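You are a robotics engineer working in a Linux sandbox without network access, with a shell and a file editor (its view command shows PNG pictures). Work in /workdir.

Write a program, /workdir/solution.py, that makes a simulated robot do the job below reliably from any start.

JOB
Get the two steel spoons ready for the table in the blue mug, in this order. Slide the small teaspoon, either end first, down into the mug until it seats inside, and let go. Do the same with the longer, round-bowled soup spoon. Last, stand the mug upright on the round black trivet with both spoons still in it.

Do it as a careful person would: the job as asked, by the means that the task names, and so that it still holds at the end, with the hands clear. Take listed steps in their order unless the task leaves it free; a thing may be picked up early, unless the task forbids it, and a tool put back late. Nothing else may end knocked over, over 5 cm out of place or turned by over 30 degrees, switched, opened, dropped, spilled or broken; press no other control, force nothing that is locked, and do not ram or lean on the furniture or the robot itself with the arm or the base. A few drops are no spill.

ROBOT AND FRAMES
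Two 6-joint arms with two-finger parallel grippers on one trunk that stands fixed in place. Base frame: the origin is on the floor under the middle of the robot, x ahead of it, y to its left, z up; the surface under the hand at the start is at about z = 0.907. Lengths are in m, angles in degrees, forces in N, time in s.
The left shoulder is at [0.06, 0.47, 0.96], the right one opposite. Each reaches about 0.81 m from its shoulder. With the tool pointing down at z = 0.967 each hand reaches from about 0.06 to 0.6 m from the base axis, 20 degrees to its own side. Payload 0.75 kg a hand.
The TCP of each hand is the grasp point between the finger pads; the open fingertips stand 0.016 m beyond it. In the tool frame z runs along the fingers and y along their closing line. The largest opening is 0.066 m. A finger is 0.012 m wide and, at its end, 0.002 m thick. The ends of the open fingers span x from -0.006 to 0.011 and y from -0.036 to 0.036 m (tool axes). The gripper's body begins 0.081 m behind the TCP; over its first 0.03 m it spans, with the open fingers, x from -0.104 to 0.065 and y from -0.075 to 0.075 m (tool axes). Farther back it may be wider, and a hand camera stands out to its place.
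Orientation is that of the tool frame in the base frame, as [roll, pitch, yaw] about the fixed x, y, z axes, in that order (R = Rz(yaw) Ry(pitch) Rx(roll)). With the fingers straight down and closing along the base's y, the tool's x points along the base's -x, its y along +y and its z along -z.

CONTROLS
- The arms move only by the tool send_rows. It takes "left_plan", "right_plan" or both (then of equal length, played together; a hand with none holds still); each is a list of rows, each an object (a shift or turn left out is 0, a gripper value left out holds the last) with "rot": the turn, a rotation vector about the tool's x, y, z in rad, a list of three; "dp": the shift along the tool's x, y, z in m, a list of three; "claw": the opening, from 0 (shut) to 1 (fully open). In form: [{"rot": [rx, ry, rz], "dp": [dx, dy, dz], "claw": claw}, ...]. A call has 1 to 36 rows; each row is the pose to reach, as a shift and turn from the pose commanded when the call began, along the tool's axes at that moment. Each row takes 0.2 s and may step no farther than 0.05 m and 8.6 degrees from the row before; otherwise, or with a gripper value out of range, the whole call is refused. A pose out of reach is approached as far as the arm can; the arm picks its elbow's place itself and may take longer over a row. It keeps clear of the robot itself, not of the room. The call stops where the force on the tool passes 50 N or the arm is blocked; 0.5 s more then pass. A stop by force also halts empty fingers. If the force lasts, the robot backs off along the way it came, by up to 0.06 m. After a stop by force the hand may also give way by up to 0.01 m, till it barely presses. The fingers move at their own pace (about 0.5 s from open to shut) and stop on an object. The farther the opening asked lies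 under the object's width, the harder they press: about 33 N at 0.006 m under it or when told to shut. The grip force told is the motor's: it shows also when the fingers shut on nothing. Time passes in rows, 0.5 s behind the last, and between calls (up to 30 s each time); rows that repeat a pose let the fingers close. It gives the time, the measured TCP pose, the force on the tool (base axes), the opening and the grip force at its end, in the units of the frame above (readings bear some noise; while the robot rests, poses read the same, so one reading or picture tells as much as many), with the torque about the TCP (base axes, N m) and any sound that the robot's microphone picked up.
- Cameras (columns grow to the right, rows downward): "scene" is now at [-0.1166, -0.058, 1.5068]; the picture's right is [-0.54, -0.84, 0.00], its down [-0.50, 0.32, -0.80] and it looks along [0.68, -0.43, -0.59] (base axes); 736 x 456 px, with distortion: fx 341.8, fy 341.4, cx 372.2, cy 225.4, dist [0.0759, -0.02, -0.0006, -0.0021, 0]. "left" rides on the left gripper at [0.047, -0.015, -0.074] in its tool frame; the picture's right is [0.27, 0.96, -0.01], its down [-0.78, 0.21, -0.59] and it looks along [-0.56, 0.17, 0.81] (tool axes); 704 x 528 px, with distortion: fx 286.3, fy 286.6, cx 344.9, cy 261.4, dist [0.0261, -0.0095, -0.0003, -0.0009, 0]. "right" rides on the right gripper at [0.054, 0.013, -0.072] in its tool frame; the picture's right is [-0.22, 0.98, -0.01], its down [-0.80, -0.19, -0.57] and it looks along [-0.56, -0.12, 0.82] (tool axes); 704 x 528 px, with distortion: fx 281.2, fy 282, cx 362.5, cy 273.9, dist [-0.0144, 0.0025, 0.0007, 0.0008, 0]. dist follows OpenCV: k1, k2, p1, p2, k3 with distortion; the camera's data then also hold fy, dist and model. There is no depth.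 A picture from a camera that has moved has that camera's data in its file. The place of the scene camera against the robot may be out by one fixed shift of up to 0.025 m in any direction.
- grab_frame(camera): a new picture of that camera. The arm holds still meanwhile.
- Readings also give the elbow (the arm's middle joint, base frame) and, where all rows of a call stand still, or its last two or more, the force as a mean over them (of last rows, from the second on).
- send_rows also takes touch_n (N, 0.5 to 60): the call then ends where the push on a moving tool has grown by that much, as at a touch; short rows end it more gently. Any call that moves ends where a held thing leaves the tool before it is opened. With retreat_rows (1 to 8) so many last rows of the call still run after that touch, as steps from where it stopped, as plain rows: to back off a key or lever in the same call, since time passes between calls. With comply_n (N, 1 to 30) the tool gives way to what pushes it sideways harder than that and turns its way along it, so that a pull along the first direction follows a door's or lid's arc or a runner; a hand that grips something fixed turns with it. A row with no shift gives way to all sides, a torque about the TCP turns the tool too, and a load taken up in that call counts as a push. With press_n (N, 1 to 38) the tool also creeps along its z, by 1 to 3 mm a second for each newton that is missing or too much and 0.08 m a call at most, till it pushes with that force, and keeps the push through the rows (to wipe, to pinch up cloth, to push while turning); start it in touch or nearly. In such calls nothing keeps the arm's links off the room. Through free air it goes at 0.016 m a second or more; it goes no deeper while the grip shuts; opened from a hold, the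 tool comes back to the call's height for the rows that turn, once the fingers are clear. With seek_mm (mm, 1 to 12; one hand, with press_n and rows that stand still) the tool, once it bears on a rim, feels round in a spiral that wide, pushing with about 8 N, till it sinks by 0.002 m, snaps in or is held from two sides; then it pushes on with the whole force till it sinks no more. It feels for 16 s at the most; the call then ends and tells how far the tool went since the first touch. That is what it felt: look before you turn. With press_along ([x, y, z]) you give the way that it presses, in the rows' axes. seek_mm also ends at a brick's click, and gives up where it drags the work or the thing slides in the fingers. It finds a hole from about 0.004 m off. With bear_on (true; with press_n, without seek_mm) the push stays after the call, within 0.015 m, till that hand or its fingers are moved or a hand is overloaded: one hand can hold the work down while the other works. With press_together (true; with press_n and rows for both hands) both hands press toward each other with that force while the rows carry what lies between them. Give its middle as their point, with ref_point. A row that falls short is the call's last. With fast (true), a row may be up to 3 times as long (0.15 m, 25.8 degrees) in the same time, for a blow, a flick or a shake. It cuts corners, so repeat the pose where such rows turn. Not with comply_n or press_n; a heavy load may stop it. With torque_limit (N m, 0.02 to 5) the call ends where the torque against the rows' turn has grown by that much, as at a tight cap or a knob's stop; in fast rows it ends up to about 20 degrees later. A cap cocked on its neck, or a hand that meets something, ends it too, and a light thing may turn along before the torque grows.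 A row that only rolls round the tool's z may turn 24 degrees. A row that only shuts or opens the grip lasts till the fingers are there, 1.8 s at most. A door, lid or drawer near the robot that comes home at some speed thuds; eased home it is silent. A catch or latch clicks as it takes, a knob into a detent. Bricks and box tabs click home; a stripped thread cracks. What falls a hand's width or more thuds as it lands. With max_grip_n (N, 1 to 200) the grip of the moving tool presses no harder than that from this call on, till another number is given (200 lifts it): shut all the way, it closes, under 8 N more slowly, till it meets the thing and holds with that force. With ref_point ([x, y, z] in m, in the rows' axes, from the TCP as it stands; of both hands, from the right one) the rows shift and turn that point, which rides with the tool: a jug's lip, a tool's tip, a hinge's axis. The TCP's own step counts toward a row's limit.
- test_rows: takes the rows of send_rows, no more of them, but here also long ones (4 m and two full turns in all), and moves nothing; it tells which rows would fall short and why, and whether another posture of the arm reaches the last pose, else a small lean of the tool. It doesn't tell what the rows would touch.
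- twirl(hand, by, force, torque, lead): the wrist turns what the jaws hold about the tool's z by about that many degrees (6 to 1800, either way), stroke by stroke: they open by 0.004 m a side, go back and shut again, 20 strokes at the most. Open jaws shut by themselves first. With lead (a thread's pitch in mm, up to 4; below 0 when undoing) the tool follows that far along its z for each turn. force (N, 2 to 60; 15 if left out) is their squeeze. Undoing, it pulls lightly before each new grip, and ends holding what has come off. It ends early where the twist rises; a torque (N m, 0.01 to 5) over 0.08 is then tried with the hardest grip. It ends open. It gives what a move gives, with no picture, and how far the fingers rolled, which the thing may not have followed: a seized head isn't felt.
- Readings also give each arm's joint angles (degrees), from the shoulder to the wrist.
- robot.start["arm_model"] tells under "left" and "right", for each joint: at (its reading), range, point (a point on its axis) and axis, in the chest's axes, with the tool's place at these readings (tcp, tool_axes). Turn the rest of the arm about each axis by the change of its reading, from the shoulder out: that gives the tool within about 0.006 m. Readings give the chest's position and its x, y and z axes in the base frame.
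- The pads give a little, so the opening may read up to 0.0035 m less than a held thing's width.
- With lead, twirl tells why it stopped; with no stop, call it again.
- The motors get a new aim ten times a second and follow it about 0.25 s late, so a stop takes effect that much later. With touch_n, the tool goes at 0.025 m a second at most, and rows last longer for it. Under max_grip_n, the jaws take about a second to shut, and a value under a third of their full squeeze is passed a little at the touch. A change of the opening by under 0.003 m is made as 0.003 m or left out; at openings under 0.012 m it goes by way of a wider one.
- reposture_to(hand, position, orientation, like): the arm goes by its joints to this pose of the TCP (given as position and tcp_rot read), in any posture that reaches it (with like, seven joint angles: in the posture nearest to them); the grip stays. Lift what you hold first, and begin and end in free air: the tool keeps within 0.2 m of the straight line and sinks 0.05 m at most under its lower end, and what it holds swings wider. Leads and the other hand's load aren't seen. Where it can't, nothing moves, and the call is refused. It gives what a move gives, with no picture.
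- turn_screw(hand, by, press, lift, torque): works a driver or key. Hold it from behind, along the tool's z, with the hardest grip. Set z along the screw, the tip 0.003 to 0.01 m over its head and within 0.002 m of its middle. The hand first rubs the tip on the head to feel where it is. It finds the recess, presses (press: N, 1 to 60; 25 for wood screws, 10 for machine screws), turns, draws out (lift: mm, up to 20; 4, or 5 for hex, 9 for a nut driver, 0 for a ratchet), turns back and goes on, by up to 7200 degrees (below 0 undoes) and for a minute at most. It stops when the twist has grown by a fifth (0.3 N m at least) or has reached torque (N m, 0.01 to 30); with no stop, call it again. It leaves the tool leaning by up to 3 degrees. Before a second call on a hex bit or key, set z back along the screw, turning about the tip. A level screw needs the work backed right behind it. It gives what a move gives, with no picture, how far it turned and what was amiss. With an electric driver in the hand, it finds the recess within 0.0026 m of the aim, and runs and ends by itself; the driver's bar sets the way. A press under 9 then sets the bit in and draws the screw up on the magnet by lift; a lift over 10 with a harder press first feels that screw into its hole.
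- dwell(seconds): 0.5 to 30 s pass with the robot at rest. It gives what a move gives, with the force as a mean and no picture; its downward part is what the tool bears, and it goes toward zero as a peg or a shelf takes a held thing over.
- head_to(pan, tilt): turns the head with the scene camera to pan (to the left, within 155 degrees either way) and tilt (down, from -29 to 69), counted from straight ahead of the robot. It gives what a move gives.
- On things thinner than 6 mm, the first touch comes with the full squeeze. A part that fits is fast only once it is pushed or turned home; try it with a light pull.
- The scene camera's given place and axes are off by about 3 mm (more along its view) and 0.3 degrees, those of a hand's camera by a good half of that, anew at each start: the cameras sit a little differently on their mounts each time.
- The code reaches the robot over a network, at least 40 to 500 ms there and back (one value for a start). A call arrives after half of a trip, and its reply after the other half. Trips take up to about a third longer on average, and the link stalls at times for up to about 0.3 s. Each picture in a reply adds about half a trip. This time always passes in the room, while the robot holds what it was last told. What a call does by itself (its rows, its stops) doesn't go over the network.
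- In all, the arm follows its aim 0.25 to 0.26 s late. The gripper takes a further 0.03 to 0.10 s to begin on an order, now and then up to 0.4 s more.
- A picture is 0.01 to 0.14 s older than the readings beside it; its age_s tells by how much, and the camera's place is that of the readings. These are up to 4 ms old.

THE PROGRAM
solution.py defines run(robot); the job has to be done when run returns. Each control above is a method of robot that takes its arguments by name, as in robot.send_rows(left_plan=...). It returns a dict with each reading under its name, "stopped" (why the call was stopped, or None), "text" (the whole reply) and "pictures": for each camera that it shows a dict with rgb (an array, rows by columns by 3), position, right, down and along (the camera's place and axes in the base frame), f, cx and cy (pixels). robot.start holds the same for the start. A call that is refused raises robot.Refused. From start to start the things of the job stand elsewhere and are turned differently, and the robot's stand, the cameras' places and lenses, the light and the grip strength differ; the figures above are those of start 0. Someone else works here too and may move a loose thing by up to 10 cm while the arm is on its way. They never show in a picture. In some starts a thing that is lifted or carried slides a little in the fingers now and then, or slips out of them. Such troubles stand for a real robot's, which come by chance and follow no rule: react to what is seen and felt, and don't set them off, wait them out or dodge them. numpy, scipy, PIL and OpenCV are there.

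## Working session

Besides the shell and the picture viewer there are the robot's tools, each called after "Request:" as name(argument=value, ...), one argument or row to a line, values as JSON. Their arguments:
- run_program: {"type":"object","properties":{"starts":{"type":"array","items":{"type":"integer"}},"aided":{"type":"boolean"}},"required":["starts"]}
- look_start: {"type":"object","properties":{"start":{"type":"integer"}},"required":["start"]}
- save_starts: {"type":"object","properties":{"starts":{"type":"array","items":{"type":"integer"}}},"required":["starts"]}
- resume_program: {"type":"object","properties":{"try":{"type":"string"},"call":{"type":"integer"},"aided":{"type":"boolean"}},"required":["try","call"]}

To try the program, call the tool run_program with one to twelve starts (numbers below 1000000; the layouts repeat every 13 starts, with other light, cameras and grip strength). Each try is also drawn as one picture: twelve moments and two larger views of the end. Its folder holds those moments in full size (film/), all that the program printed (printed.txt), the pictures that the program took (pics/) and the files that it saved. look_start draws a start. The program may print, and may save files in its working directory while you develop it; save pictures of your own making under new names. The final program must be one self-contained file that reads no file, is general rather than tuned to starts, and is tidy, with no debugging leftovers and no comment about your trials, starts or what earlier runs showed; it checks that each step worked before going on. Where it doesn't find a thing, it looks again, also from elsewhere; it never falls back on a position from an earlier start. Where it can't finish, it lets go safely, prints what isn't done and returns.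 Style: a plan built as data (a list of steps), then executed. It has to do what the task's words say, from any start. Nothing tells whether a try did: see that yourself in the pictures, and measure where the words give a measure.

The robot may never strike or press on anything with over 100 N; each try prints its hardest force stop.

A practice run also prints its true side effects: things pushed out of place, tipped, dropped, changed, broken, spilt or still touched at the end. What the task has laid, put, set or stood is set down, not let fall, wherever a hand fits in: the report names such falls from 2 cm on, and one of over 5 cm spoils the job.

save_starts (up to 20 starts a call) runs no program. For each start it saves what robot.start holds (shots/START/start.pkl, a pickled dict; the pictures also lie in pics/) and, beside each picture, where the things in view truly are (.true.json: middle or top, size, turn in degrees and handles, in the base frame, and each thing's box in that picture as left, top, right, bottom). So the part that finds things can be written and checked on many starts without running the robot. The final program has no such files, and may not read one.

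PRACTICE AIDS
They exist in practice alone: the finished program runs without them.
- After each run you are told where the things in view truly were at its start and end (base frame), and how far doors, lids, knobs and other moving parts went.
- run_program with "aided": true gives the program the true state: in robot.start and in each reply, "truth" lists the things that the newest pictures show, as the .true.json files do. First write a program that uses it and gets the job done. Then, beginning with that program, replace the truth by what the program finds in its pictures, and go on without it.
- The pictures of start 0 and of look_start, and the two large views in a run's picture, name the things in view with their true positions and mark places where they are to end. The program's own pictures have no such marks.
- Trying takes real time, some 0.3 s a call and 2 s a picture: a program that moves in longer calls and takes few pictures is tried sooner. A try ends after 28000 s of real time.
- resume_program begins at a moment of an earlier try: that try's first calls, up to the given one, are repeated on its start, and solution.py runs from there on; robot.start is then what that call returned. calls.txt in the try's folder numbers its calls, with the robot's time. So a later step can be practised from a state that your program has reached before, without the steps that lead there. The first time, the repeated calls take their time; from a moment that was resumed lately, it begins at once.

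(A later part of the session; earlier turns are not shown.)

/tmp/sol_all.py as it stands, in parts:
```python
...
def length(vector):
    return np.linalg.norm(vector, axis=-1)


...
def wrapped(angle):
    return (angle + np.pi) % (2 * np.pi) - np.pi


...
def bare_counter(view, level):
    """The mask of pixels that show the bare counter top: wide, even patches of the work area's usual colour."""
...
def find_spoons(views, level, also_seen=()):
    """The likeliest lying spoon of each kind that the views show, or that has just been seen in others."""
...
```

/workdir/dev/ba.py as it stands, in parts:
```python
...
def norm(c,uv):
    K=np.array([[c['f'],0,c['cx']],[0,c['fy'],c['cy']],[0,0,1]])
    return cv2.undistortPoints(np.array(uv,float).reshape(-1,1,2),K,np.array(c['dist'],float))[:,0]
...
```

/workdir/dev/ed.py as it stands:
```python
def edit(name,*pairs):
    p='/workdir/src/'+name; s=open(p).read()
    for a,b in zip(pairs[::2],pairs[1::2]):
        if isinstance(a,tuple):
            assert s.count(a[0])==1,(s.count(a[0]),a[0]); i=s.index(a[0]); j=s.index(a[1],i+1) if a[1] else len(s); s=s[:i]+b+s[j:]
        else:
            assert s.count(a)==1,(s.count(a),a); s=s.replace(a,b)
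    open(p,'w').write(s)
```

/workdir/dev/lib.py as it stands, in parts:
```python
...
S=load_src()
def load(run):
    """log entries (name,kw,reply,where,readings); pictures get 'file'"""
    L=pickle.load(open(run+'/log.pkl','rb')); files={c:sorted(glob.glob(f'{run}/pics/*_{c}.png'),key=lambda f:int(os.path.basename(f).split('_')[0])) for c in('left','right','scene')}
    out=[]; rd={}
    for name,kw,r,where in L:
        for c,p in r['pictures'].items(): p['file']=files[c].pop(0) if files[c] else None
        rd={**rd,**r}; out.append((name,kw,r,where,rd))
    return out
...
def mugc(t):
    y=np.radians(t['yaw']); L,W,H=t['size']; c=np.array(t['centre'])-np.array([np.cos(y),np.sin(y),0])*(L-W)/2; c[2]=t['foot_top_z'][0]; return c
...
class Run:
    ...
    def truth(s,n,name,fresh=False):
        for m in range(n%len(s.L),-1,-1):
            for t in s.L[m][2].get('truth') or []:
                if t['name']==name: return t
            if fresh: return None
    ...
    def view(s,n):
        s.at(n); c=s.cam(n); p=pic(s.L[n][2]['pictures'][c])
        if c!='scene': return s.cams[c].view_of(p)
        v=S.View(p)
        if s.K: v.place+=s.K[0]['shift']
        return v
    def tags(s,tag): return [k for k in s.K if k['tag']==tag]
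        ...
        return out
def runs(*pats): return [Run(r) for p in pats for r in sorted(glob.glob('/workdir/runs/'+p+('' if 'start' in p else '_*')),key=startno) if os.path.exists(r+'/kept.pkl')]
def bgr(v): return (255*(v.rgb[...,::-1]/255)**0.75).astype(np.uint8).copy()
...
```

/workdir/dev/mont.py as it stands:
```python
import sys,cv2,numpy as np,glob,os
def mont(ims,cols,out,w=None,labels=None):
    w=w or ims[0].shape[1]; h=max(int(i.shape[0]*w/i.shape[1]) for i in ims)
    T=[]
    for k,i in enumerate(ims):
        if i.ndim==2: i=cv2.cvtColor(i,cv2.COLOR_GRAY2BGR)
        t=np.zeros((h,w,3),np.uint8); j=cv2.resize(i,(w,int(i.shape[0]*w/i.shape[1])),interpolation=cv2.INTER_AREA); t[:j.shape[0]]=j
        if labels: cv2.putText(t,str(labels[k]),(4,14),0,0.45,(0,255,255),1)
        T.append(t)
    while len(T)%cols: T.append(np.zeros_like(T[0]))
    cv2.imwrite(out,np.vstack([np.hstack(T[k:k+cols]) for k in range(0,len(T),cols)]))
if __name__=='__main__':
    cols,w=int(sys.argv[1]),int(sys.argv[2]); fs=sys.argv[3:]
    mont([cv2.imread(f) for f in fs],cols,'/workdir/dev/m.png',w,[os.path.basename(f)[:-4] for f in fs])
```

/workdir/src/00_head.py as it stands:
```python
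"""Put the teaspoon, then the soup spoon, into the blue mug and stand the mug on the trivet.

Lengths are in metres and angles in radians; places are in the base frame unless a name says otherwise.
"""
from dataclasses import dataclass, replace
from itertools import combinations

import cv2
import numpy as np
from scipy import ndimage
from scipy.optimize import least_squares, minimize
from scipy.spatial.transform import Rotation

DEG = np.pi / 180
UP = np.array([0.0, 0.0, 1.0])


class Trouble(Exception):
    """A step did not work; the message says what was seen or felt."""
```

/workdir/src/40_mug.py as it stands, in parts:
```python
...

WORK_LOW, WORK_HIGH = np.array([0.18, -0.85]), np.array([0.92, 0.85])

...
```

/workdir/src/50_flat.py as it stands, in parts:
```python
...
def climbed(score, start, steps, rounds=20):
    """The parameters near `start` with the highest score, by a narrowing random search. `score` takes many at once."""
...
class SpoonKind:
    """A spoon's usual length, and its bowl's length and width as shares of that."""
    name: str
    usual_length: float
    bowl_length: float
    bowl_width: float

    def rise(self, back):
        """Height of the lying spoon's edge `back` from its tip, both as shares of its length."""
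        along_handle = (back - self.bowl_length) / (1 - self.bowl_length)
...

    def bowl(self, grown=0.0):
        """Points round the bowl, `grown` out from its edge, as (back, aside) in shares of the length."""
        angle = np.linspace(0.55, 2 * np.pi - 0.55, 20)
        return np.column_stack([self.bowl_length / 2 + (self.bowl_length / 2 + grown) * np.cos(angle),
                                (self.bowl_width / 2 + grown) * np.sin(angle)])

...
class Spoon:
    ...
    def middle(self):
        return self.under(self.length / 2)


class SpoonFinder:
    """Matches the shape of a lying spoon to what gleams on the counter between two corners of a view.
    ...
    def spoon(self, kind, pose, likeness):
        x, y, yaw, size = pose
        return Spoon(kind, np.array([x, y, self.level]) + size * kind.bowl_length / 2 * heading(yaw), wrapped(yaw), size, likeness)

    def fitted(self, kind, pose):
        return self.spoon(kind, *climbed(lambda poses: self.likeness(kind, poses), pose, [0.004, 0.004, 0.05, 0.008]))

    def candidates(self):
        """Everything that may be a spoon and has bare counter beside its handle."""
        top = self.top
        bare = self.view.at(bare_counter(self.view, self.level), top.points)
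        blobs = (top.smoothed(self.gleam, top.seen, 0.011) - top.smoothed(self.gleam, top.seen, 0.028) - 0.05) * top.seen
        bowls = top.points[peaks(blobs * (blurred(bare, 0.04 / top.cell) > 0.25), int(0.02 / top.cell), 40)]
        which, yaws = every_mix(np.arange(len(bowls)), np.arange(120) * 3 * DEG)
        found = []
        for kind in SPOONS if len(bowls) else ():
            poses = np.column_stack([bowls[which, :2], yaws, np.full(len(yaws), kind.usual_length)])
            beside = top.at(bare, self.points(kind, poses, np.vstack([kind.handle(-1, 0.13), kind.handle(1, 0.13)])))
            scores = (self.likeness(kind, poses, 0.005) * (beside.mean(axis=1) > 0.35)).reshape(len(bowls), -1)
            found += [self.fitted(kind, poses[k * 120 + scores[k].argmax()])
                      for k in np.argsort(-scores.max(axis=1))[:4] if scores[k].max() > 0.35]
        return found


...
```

```bash
cd /workdir/dev; sed -i "s|if os.path.exists(r+'/kept.pkl')\]|if os.path.exists(r+'/log.pkl')]|" lib.py; python3 gr.py 019 018
```

```text
19.12   92 l tea r0.62 tool -27 sh0.45 lat  4 skew  6 ytilt 0.3 up0.3>0.7 tilt0>13>12 w4.1 F33 then 4.1 5.8 0.0
19.12  131 l tea r0.64 tool -27 sh0.46 lat  6 skew  7 ytilt 0.1 up0.3>0.3 tilt13>19>31 w4.1 F33 then 3.7
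19.12  184 l tea r0.50 tool  19 sh0.77 lat -2 skew -1 ytilt-2.7 up2.0>2.0 tilt13>4>4 w6.5 F33 then 6.5
19.12  272 r sou r0.44 tool  13 sh0.73 lat  4 skew -1 ytilt 0.1 up0.3>0.0 tilt0>0>4 w8.8 F33 then 9.5 0.0
19.12  314 r sou r0.45 tool  23 sh0.71 lat  7 skew  3 ytilt 0.3 up0.3>0.3 tilt17>17>17 w8.2 F33 then 8.2
19.27  144 l tea r0.40 tool  29 sh0.71 lat  8 skew  0 ytilt-1.2 up2.3>1.8 tilt0>1>2 w6.7 F33 then 6.7
19.27  219 r sou r0.55 tool  -1 sh0.65 lat -0 skew -1 ytilt-0.3 up2.6>2.6 tilt0>0>1 w9.0 F33 then 9.0
19.29   92 l tea r0.48 tool -25 sh0.47 lat -3 skew -1 ytilt-0.2 up0.3>0.3 tilt0>4>3 w5.1 F20 then 5.1
19.29  150 l tea r0.46 tool  20 sh0.80 lat -9 skew  1 ytilt 0.4 up0.2>0.0 tilt5>8>7 w7.0 F20 then 7.0
19.29  226 r sou r0.51 tool  10 sh0.69 lat  0 skew  1 ytilt-0.1 up0.0>0.0 tilt0>0>2 w8.2 F20 then 8.2
19.30   94 l tea r0.46 tool  30 sh0.79 lat -5 skew -1 ytilt-0.4 up0.8>1.3 tilt0>0>1 w6.5 F33 then 6.5
19.30  166 r sou r0.28 tool  10 sh0.68 lat  4 skew  1 ytilt 0.8 up0.4>0.2 tilt0>0>1 w7.7 F33 then 7.7
19.31   94 l tea r0.73 tool -51 sh0.42 lat  2 skew 36 ytilt 2.9 up0.4>0.2 tilt18>89>93 w5.0 F23 then 4.7
19.31  147 l tea r0.49 tool  11 sh0.75 lat -4 skew  3 ytilt-2.3 up0.3>0.2 tilt18>18>19 w7.0 F23 then 7.0 1.8 1.5
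19.31  218 l tea r0.44 tool  11 sh0.75 lat -3 skew  2 ytilt-2.3 up0.2>0.1 tilt5>4>5 w7.5 F23 then 7.5 0.0
19.31  253 l tea r0.44 tool  11 sh0.72 lat -2 skew -1 ytilt-2.1 up0.3>0.3 tilt13>13>11 w7.0 F23 then 7.0 1.8 0.0
19.31  297 l tea r0.62 tool -33 sh0.45 lat  9 skew 13 ytilt-0.4 up0.1>0.0 tilt18>93>18 w2.2 F23 then
19.31  337 l tea r0.63 tool -47 sh0.45 lat 12 skew-23 ytilt 0.9 up0.4>0.4 tilt18>90>5 w2.2 F23 then
19.31  376 l tea r0.64 tool -48 sh0.46 lat 11 skew-25 ytilt 0.7 up0.1>0.7 tilt18>91>18 w2.2 F22 then
19.31  419 l tea r0.66 tool -48 sh0.59 lat  9 skew-25 ytilt 1.1 up0.3>0.1 tilt18>92>13 w2.0 F23 then
19.31  466 l tea r0.65 tool -48 sh0.48 lat 13 skew-20 ytilt 0.9 up0.4>0.4 tilt13>92>18 w2.2 F23 then
19.33   93 l tea r0.45 tool -25 sh0.42 lat  2 skew -0 ytilt-0.2 up0.1>0.2 tilt0>4>4 w4.0 F32 then 4.0
19.33  154 l tea r0.44 tool  29 sh0.72 lat  1 skew  2 ytilt 1.5 up3.0>3.0 tilt0>2>0 w6.0 F33 then 6.0
19.33  214 r sou r0.41 tool  20 sh0.64 lat  2 skew -1 ytilt-0.0 up0.4>0.3 tilt0>0>2 w7.5 F33 then 7.5 7.3
19.34   94 l tea r0.60 tool -20 sh0.42 lat -7 skew  5 ytilt 0.3 up0.0>0.1 tilt0>1>2 w4.3 F27 then 4.3
19.34  157 l tea r0.46 tool  19 sh0.73 lat -8 skew -0 ytilt-1.5 up2.9>3.8 tilt0>2>26 w6.6 F27 then 6.6
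19.37  127 l tea r0.51 tool   0 sh0.69 lat  3 skew -4 ytilt-0.1 up0.2>0.0 tilt0>1>1 w7.5 F33 then 7.5
19.37  204 r sou r0.43 tool  10 sh0.60 lat  2 skew  1 ytilt-0.3 up0.0>0.0 tilt0>1>2 w8.3 F33 then 8.3
18.0    99 r tea r0.53 tool  20 sh0.75 lat  1 skew -0 ytilt-1.7 up0.6>0.2 tilt0>0>2 w6.8 F33 then 6.8 6.7
18.0   151 r sou r0.26 tool  20 sh0.65 lat  2 skew -0 ytilt 0.3 up0.2>0.1 tilt0>0>1 w7.5 F33 then 7.5
18.2   157 l tea r0.38 tool  21 sh0.73 lat -0 skew -1 ytilt-0.1 up0.0>0.0 tilt13>13>14 w6.8 F22 then 6.8 6.4
18.2   222 r sou r0.39 tool  10 sh0.63 lat -4 skew -1 ytilt 0.5 up0.1>0.3 tilt0>1>13 w8.4 F22 then 0.0
18.2   254 r sou r0.39 tool  10 sh0.63 lat -1 skew -1 ytilt 0.6 up0.4>0.2 tilt13>13>12 w8.0 F22 then 8.0
18.5    90 l tea r0.73 tool -50 sh0.42 lat -1 skew 38 ytilt 0.0 up0.6>1.0 tilt18>38>47 w9.4 F24 then 7.6 7.4
18.5   141 l tea r0.50 tool  10 sh0.70 lat  3 skew  0 ytilt 0.1 up2.1>2.1 tilt0>0>1 w7.1 F24 then 7.1
18.5   282 r sou r0.37 tool  11 sh0.62 lat  3 skew -2 ytilt 0.4 up0.2>0.4 tilt13>13>12 w8.5 F24 then 8.5
18.6    93 l tea r0.61 tool -30 sh0.60 lat  8 skew -5 ytilt-0.6 up3.6>3.6 tilt0>4>5 w5.3 F33 then 0.0
18.6   134 l tea r0.61 tool -30 sh0.62 lat  6 skew -5 ytilt-0.2 up0.1>0.1 tilt5>5>3 w5.7 F32 then 5.7 5.5
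18.6   188 l tea r0.39 tool  20 sh0.68 lat  5 skew  0 ytilt-0.3 up0.9>0.7 tilt0>0>1 w6.3 F33 then 6.3
18.6   248 r sou r0.49 tool  -0 sh0.69 lat  3 skew -1 ytilt 0.3 up0.0>0.0 tilt0>0>2 w8.8 F32 then 8.8
18.8    93 l tea r0.61 tool -21 sh0.58 lat -3 skew 10 ytilt 0.9 up3.0>5.5 tilt0>88>18 w1.8 F28 then
18.8   124 l tea r0.61 tool -25 sh0.58 lat -2 skew 21 ytilt 0.3 up1.7>1.9 tilt18>87>18 w1.6 F28 then
18.8   155 l tea r0.61 tool -25 sh0.57 lat -4 skew 18 ytilt-0.3 up0.4>0.1 tilt18>86>18 w1.6 F28 then
18.8   186 l tea r0.62 tool -25 sh0.59 lat -3 skew 24 ytilt-0.5 up0.5>0.4 tilt18>2>3 w5.9 F28 then 5.9
18.8   249 l tea r0.45 tool  19 sh0.76 lat -7 skew  1 ytilt-2.0 up1.2>1.1 tilt5>5>7 w6.8 F28 then 6.8
18.8   308 r sou r0.38 tool   9 sh0.63 lat  3 skew  1 ytilt 0.4 up0.2>0.0 tilt0>2>3 w7.4 F28 then 7.4
18.9   185 r tea r0.62 tool  30 sh0.57 lat -2 skew -7 ytilt 0.1 up0.1>0.1 tilt0>0>1 w6.1 F33 then 6.1 6.0
18.9   246 r sou r0.47 tool  30 sh0.74 lat -3 skew  5 ytilt-0.0 up0.7>0.5 tilt0>2>3 w9.2 F33 then 9.2 9.0 8.7 8.2
18.10   89 l tea r0.56 tool  20 sh0.70 lat -3 skew -5 ytilt 0.8 up3.2>3.3 tilt0>0>1 w6.3 F21 then 6.3 6.6
18.10  151 r sou r0.43 tool   0 sh0.60 lat  3 skew -5 ytilt-0.3 up0.0>0.1 tilt0>5>6 w7.3 F21 then 7.3 0.0
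18.10  183 r sou r0.57 tool -11 sh0.61 lat  3 skew  4 ytilt 0.5 up4.0>4.3 tilt0>3>2 w7.9 F21 then 7.6
18.12   95 l tea r0.64 tool -26 sh0.56 lat  8 skew  5 ytilt 0.2 up0.5>0.5 tilt0>6>12 w5.4 F33 then 6.8 5.4
18.12  149 l tea r0.49 tool  20 sh0.80 lat  3 skew -1 ytilt-0.7 up4.6>4.5 tilt0>0>0 w0.0 F26 then
18.12  183 l tea r0.47 tool -25 sh0.42 lat  1 skew -1 ytilt 0.5 up0.0>0.0 tilt0>9>11 w4.4 F33 then 4.4
18.12  234 l tea r0.49 tool  19 sh0.79 lat  3 skew -0 ytilt-0.9 up5.6>4.8 tilt0>0>0 w0.0 F26 then
18.12  267 l tea r0.47 tool -25 sh0.43 lat  2 skew  0 ytilt 0.4 up0.1>0.0 tilt0>8>9 w4.4 F33 then 4.4 4.8 4.4 4.8
18.12  322 l tea r0.49 tool  19 sh0.80 lat  4 skew -0 ytilt-1.4 up5.3>4.5 tilt5>5>5 w0.0 F26 then
18.12  356 l tea r0.47 tool -25 sh0.43 lat  2 skew -0 ytilt 0.6 up0.5>0.4 tilt5>7>8 w4.8 F33 then 4.8 4.4 4.8
18.12  410 l tea r0.47 tool -25 sh0.43 lat  0 skew  1 ytilt-0.2 up0.2>0.4 tilt5>15>18 w4.4 F33 then 4.4 0.0
18.12  442 l tea r0.49 tool  20 sh0.79 lat  3 skew -2 ytilt-0.5 up4.6>3.2 tilt13>1>18 w0.0 F26 then
18.12  477 l tea r0.48 tool -25 sh0.43 lat  0 skew  1 ytilt 0.4 up0.3>0.3 tilt18>17>19 w4.4 F33 then 4.4
18.12  531 l tea r0.49 tool  19 sh0.81 lat  3 skew  2 ytilt-0.8 up3.5>3.5 tilt18>3>3 w0.0 F26 then
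18.12  564 l tea r0.50 tool  20 sh0.80 lat  4 skew -1 ytilt-0.5 up3.2>3.2 tilt3>5>5 w0.0 F25 then
18.12  597 l tea r0.50 tool  20 sh0.79 lat  4 skew -0 ytilt-0.7 up2.6>2.2 tilt5>4>18 w6.8 F33 then 0.0
18.12  626 l tea r0.51 tool  10 sh0.78 lat  5 skew  2 ytilt-0.6 up3.7>3.7 tilt18>18>18 w0.0 F26 then
```

```bash
cd /workdir/dev; cat > dr.py <<'E'
from lib import *
for R in runs(*sys.argv[1:]):
    shut=None
    for n,(nm,kw,r,w,rd) in enumerate(R.L):
        for h in S.SIDE:
            if kw.get(h+'_plan',[{}])[0].get('claw')==0 and rd[h+'_grip_width']>0.001: shut=(n,h,rd['clock'],np.array(rd[h+'_position']))
            elif shut and shut[1]==h and (rd[h+'_grip_width']>0.016 and 'claw' in kw.get(h+'_plan',[{}])[0]): shut=None
            elif shut and shut[1]==h and (rd[h+'_grip_width']<0.0008 or 'left the tool' in (r.get('stopped') or '')):
                t0=min((R.truth(shut[0],x) for x in('teaspoon','soup spoon','mug')),key=lambda t:np.linalg.norm(shut[3]-t['centre'])+(0 if ('mug' in w.split('/')[1] and 'put' not in w)==(t['name']=='mug') else 1))
                m=next((i for i in range(n,len(R.L)) if 'observe' in R.L[i][3]),len(R.L)-3)+2; t=R.truth(m,t0['name']); tr=R.truth(m,'trivet'); mg=mugc(R.truth(m,'mug'))
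                print(R.name,n,t0['name'][:3],'%.1fs after shut'%(rd['clock']-shut[2]),w.split('/')[-3:][0],'hand moved',((np.array(rd[h+'_position'])-shut[3])*1000).round(),'landed',((np.array(t['centre'])-t0['centre'])*1000).round(),'tilt',t['tilt'],'to trivet %.0f mug %.0f'%(S.length(np.array(t['centre'][:2])-tr['centre'][:2])*1000,S.length(t['centre'][:2]-mg[:2])*1000),'STOP' if r.get('stopped') else ''); shut=None
E
python3 dr.py 010 011 012 013 014 015 016 017 018 019; python3 - <<'E'
import json,glob,numpy as np
A={}
for f in glob.glob('/workdir/shots/*/pics/*.true.json'):
    for t in json.load(open(f))['things']: A.setdefault(t['name'],[]).append(t.get('centre') or t.get('top'))
for k in ('teaspoon','soup spoon','mug','trivet'): print(k,np.min(A[k],0),np.max(A[k],0))
E
```

```text
012_start2 133 tea 4.0s after shut settle hand moved [ 1. -1. 49.] landed [-7.  8.  0.] tilt 0 to trivet 418 mug 238 STOP
012_start2 159 tea 4.0s after shut settle hand moved [ 0.  1. 50.] landed [-18.  11.   0.] tilt 18 to trivet 433 mug 247 STOP
012_start2 234 sou 2.5s after shut settle hand moved [ 0. -2. 27.] landed [ 0. -4. -1.] tilt 2 to trivet 242 mug 317 STOP
012_start8 131 tea 7.1s after shut carry_spoon hand moved [ 74. -81. 144.] landed [  82. -181.    0.] tilt 13 to trivet 229 mug 128 STOP
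018_start2 223 sou 2.3s after shut settle hand moved [ 2. -1. 23.] landed [-1. -4.  0.] tilt 13 to trivet 238 mug 308 STOP
018_start6 94 tea 2.0s after shut settle hand moved [-10.  -3.  33.] landed [-1.  2.  0.] tilt 5 to trivet 243 mug 183 STOP
018_start9 93 mug 2.3s after shut settle hand moved [-1.  2. 30.] landed [-1. -1.  0.] tilt 0 to trivet 268 mug 20 STOP
018_start9 329 tea 34.3s after shut settle hand moved [15. 16. 43.] landed [19. 31. -2.] tilt 54 to trivet 203 mug 13 STOP
018_start10 154 sou 7.4s after shut carry_spoon hand moved [ 49.  63. 122.] landed [ 43. 153.   0.] tilt 0 to trivet 141 mug 117 STOP
018_start12 412 tea 3.3s after shut settle hand moved [-0.  9. 41.] landed [ -6. -10.  -1.] tilt 13 to trivet 407 mug 206 
018_start12 598 tea 2.4s after shut settle hand moved [-0. -5. 50.] landed [  2. -15.   0.] tilt 18 to trivet 400 mug 212 STOP
019_start12 95 tea 4.8s after shut carry_spoon hand moved [-6.  5. 40.] landed [ 13. -12.   0.] tilt 13 to trivet 328 mug 249 STOP
019_start12 274 sou 3.0s after shut settle hand moved [ 2.  3. 29.] landed [0. 7. 1.] tilt 17 to trivet 233 mug 294 STOP
019_start31 221 tea 6.3s after shut carry_spoon hand moved [  1. -18.  53.] landed [  0. -23.   0.] tilt 13 to trivet 524 mug 316 STOP
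019_start31 258 tea 25.9s after shut carry_spoon hand moved [ 100. -159.  149.] landed [  75. -216.    0.] tilt 18 to trivet 298 mug 91 STOP
teaspoon [ 0.353 -0.224  0.909] [0.658 0.388 0.926]
soup spoon [ 0.324 -0.43   0.911] [ 0.542 -0.03   0.929]
mug [ 0.342 -0.178  0.948] [0.574 0.14  0.969]
trivet [ 0.545 -0.476  0.911] [ 0.649 -0.079  0.928]
```

```bash
cd /workdir; cp -r src old/src_019; cd dev; python3 - <<'E'
from ed import edit
edit('00_head.py','from dataclasses import dataclass, replace','from dataclasses import dataclass, field, replace')
edit('40_mug.py','np.array([0.18, -0.85]), np.array([0.92, 0.85])','np.array([0.18, -0.72]), np.array([0.92, 0.72])')
edit('50_flat.py',
('    """A spoon\'s usual length, and its bowl','    def bowl(self'),
'''    """A spoon's usual length, and its bowl's length and width as shares of that. Face down, it is still the same kind."""
    name: str
    usual_length: float
    bowl_length: float
    bowl_width: float
    face_down: bool = field(default=False, compare=False)

    def rise(self, back):
        """Height of the lying spoon's edge `back` from its tip, both as shares of its length."""
        along_handle = (back - self.bowl_length) / (1 - self.bowl_length)
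        face_up = np.interp(along_handle, [0, 0.12, 0.3, 0.55, 0.8], [0.076, 0.095, 0.076, 0.043, 0.006])
        return np.maximum(0.08 + 0.068 * back - face_up, 0.025) if self.face_down else face_up

''',
('    def fitted(self, kind, pose):','    def candidates(self):'),
'''    def fitted(self, kind, pose):
        """The spoon that matches best near a pose; it is taken to lie face down only if that matches clearly better."""
        steps, turned_over = [0.004, 0.004, 0.05, 0.008], replace(kind, face_down=True)
        pose, likeness = climbed(lambda poses: self.likeness(kind, poses), pose, steps)
        if likeness > 0.4:
            other_pose, other_likeness = climbed(lambda poses: self.likeness(turned_over, poses) - 0.05, pose, steps)
            if other_likeness > likeness:
                return self.spoon(turned_over, other_pose, other_likeness)
        return self.spoon(kind, pose, likeness)

''')
E
python3 - <<'E'
from lib import *
R=Run('019_start34'); lvl=R.K[0]['scene'].level
for n in (208,209,229,247,250,256,262,271):
    v=R.view(n); c=S.SpoonFinder(v,lvl,S.WORK_LOW,S.WORK_HIGH,0.0018).candidates()
    print(n,[(s.kind.name[:3],s.kind.face_down,s.middle[:2].round(3).tolist(),round(np.degrees(s.yaw)),round(float(s.length),3),round(float(s.likeness),2)) for s in c if s.likeness>0.5])
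E
```

```text
208 [('tea', False, [0.355, -0.171], 74, 0.151, 0.65), ('tea', False, [0.34, -0.207], -123, 0.125, 0.55), ('sou', False, [0.351, -0.18], 72, 0.167, 0.77)]
209 [('tea', True, [0.444, -0.142], -68, 0.131, 0.79)]
229 [('tea', True, [0.455, -0.138], -68, 0.129, 0.71)]
247 [('tea', True, [0.445, -0.142], -68, 0.131, 0.78), ('sou', False, [0.441, -0.139], -81, 0.159, 0.52)]
250 [('tea', True, [0.447, -0.142], -69, 0.13, 0.75), ('sou', False, [0.442, -0.133], -79, 0.161, 0.56)]
256 [('tea', True, [0.446, -0.142], -68, 0.129, 0.76), ('tea', False, [0.346, -0.179], 74, 0.153, 0.65), ('tea', False, [0.28, -0.095], -93, 0.125, 0.51), ('tea', False, [0.334, -0.214], -115, 0.125, 0.54), ('sou', False, [0.343, -0.188], 74, 0.171, 0.85)]
262 [('tea', True, [0.444, -0.144], -68, 0.125, 0.74), ('tea', False, [0.343, -0.175], 77, 0.126, 0.53), ('sou', False, [0.437, -0.132], -80, 0.161, 0.56)]
271 [('tea', True, [0.444, -0.142], -68, 0.131, 0.79)]
```

```bash
cd /workdir/dev; cat > t_obs.py <<'E'
from lib import *
import time
t0=time.time(); N=0; L=[]
for R in runs(*sys.argv[1:]):
    seen=set()
    for k in R.tags('observe'):
        n=k['n']; T={x:R.truth(n,x.name) for x in S.SPOONS}; key=tuple(np.round(np.array([t['centre'] for t in T.values()]).ravel()*100))
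        if key in seen: continue
        seen.add(key); N+=1
        for h,a in R.arms.items(): a.offsets=k['offsets'][h]
        F=S.find_spoons([R.view(m) for m in range(n-2,n+1)],k['scene'].level)
        for kind,t in T.items():
            lying=t['tilt']<35 or t['tilt']>150; s=F.get(kind)
            if not lying:
                if s: print(R.name,n,'FALSE',kind.name,s.middle,round(s.likeness,2),s.kind.face_down)
            elif not s: print(R.name,n,'MISSED',kind.name,t['centre'])
            else:
                e=S.length(s.middle[:2]-t['centre'][:2]); dy=np.degrees(S.wrapped(s.yaw-np.radians(t['yaw']))); L.append(s.likeness)
                if e>0.016 or abs(dy)>5 or s.kind.face_down!=(t['tilt']>150) or s.likeness<0.68: print(R.name,n,'OFF',kind.name,round(e*1000),round(dy),round(s.likeness,2),s.kind.face_down,t['tilt'])
print(N,'observes',np.percentile(L,[0,5,50]),round(time.time()-t0))
E
(python3 t_obs.py 018 012 > /tmp/o1 &  python3 t_obs.py 019 010 > /tmp/o2; wait); cat /tmp/o1 /tmp/o2
```

```text
018_start5 193 MISSED soup spoon [0.406, -0.373, 0.919]
012_start3 178 FALSE teaspoon [ 0.627 -0.674  0.899] 0.6 False
012_start4 196 FALSE teaspoon [ 0.243 -0.488  0.909] 0.66 False
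012_start5 175 OFF teaspoon 4 0 0.67 False 18
012_start8 249 MISSED soup spoon [-0.108, -0.525, 0.009]
012_start8 291 MISSED soup spoon [-0.108, -0.525, 0.009]
93 observes [0.674 0.718 0.788] 163
25 observes [0.719 0.73  0.814] 40
```

```bash
cd /workdir/dev; python3 ev.py 012_start8 | cut -c1-170; python3 - <<'E'
from lib import *
ims=[]
for run,n in (('018_start5',193),('019_start34',210)):
    R=Run(run); lvl=R.K[0]['scene'].level; row=[]
    for m in range(n-2,n+1):
        v=R.view(m); b=S.bare_counter(v,lvl); im=bgr(v); im[b>0,1]=np.minimum(im[b>0,1].astype(int)+40,255); row.append(cv2.resize(im,(440,300)))
    ims.append(np.hstack(row))
cv2.imwrite('/tmp/a.png',np.vstack(ims))
E
```

```text
012_start8
    86-87 settle/slide: teaspoon moved [-3.  8. 43.] yaw 87>86 tilt 87>86
    87-88 carry_spoon/travel: teaspoon moved [-94.  88. -10.] yaw 86>71 tilt 86>85
    88-89 settle/slide: teaspoon moved [ -2.   1. -17.] yaw 71>70 tilt 85>87
    102-103 put_in/lay_down: teaspoon moved [10. -3. -4.] yaw 71>65 tilt 89>0
    128-129 settle/slide: teaspoon LEFT [-6.  1. 34.] yaw 66>66 tilt 14>87
    129-130 settle/slide: teaspoon moved [ 1. -2. 10.] yaw 66>65 tilt 87>87
    130-131 carry_spoon/travel: teaspoon moved [  87. -180.  -44.] yaw 65>110 tilt 87>13
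    131 carry_spoon/travel: stopped in row 15 (left hand): the held thing left the tool; the comma
    192 carry_spoon: teaspoon slid [  7. -10.  -4.] 
    192-193 carry_spoon/travel: teaspoon LEFT [-91. -86. 120.] yaw -44>166 tilt 25>66
    200-201 insert/slide: teaspoon moved [ -5.   8. -90.] yaw 170>172 tilt 67>69
    216-217 put_in/insert: teaspoon moved [-11.  -4.  -7.] yaw 176>166 tilt 70>59
    242-243 settle/slide: soup spoon moved [ 0. -9. 49.] yaw 61>60 tilt 88>85
    243-244 settle/slide: soup spoon moved [ 0.  2. 21.] yaw 60>61 tilt 85>86
    244-245 rest/travel: soup spoon moved [ -68. -114.  286.] yaw 61>51 tilt 86>80
    245-246 attempt/rest: soup spoon moved [ -385.  -216. -1266.] yaw 51>8 tilt 80>13
    261-262 stand_on_trivet/move_mug: mug moved [12.  4.  1.] yaw -110>-101 tilt 0>4
    267-268 stand_on_trivet/move_mug: trivet moved [  8. -11.   0.] yaw -79>-80 tilt 0>0
```

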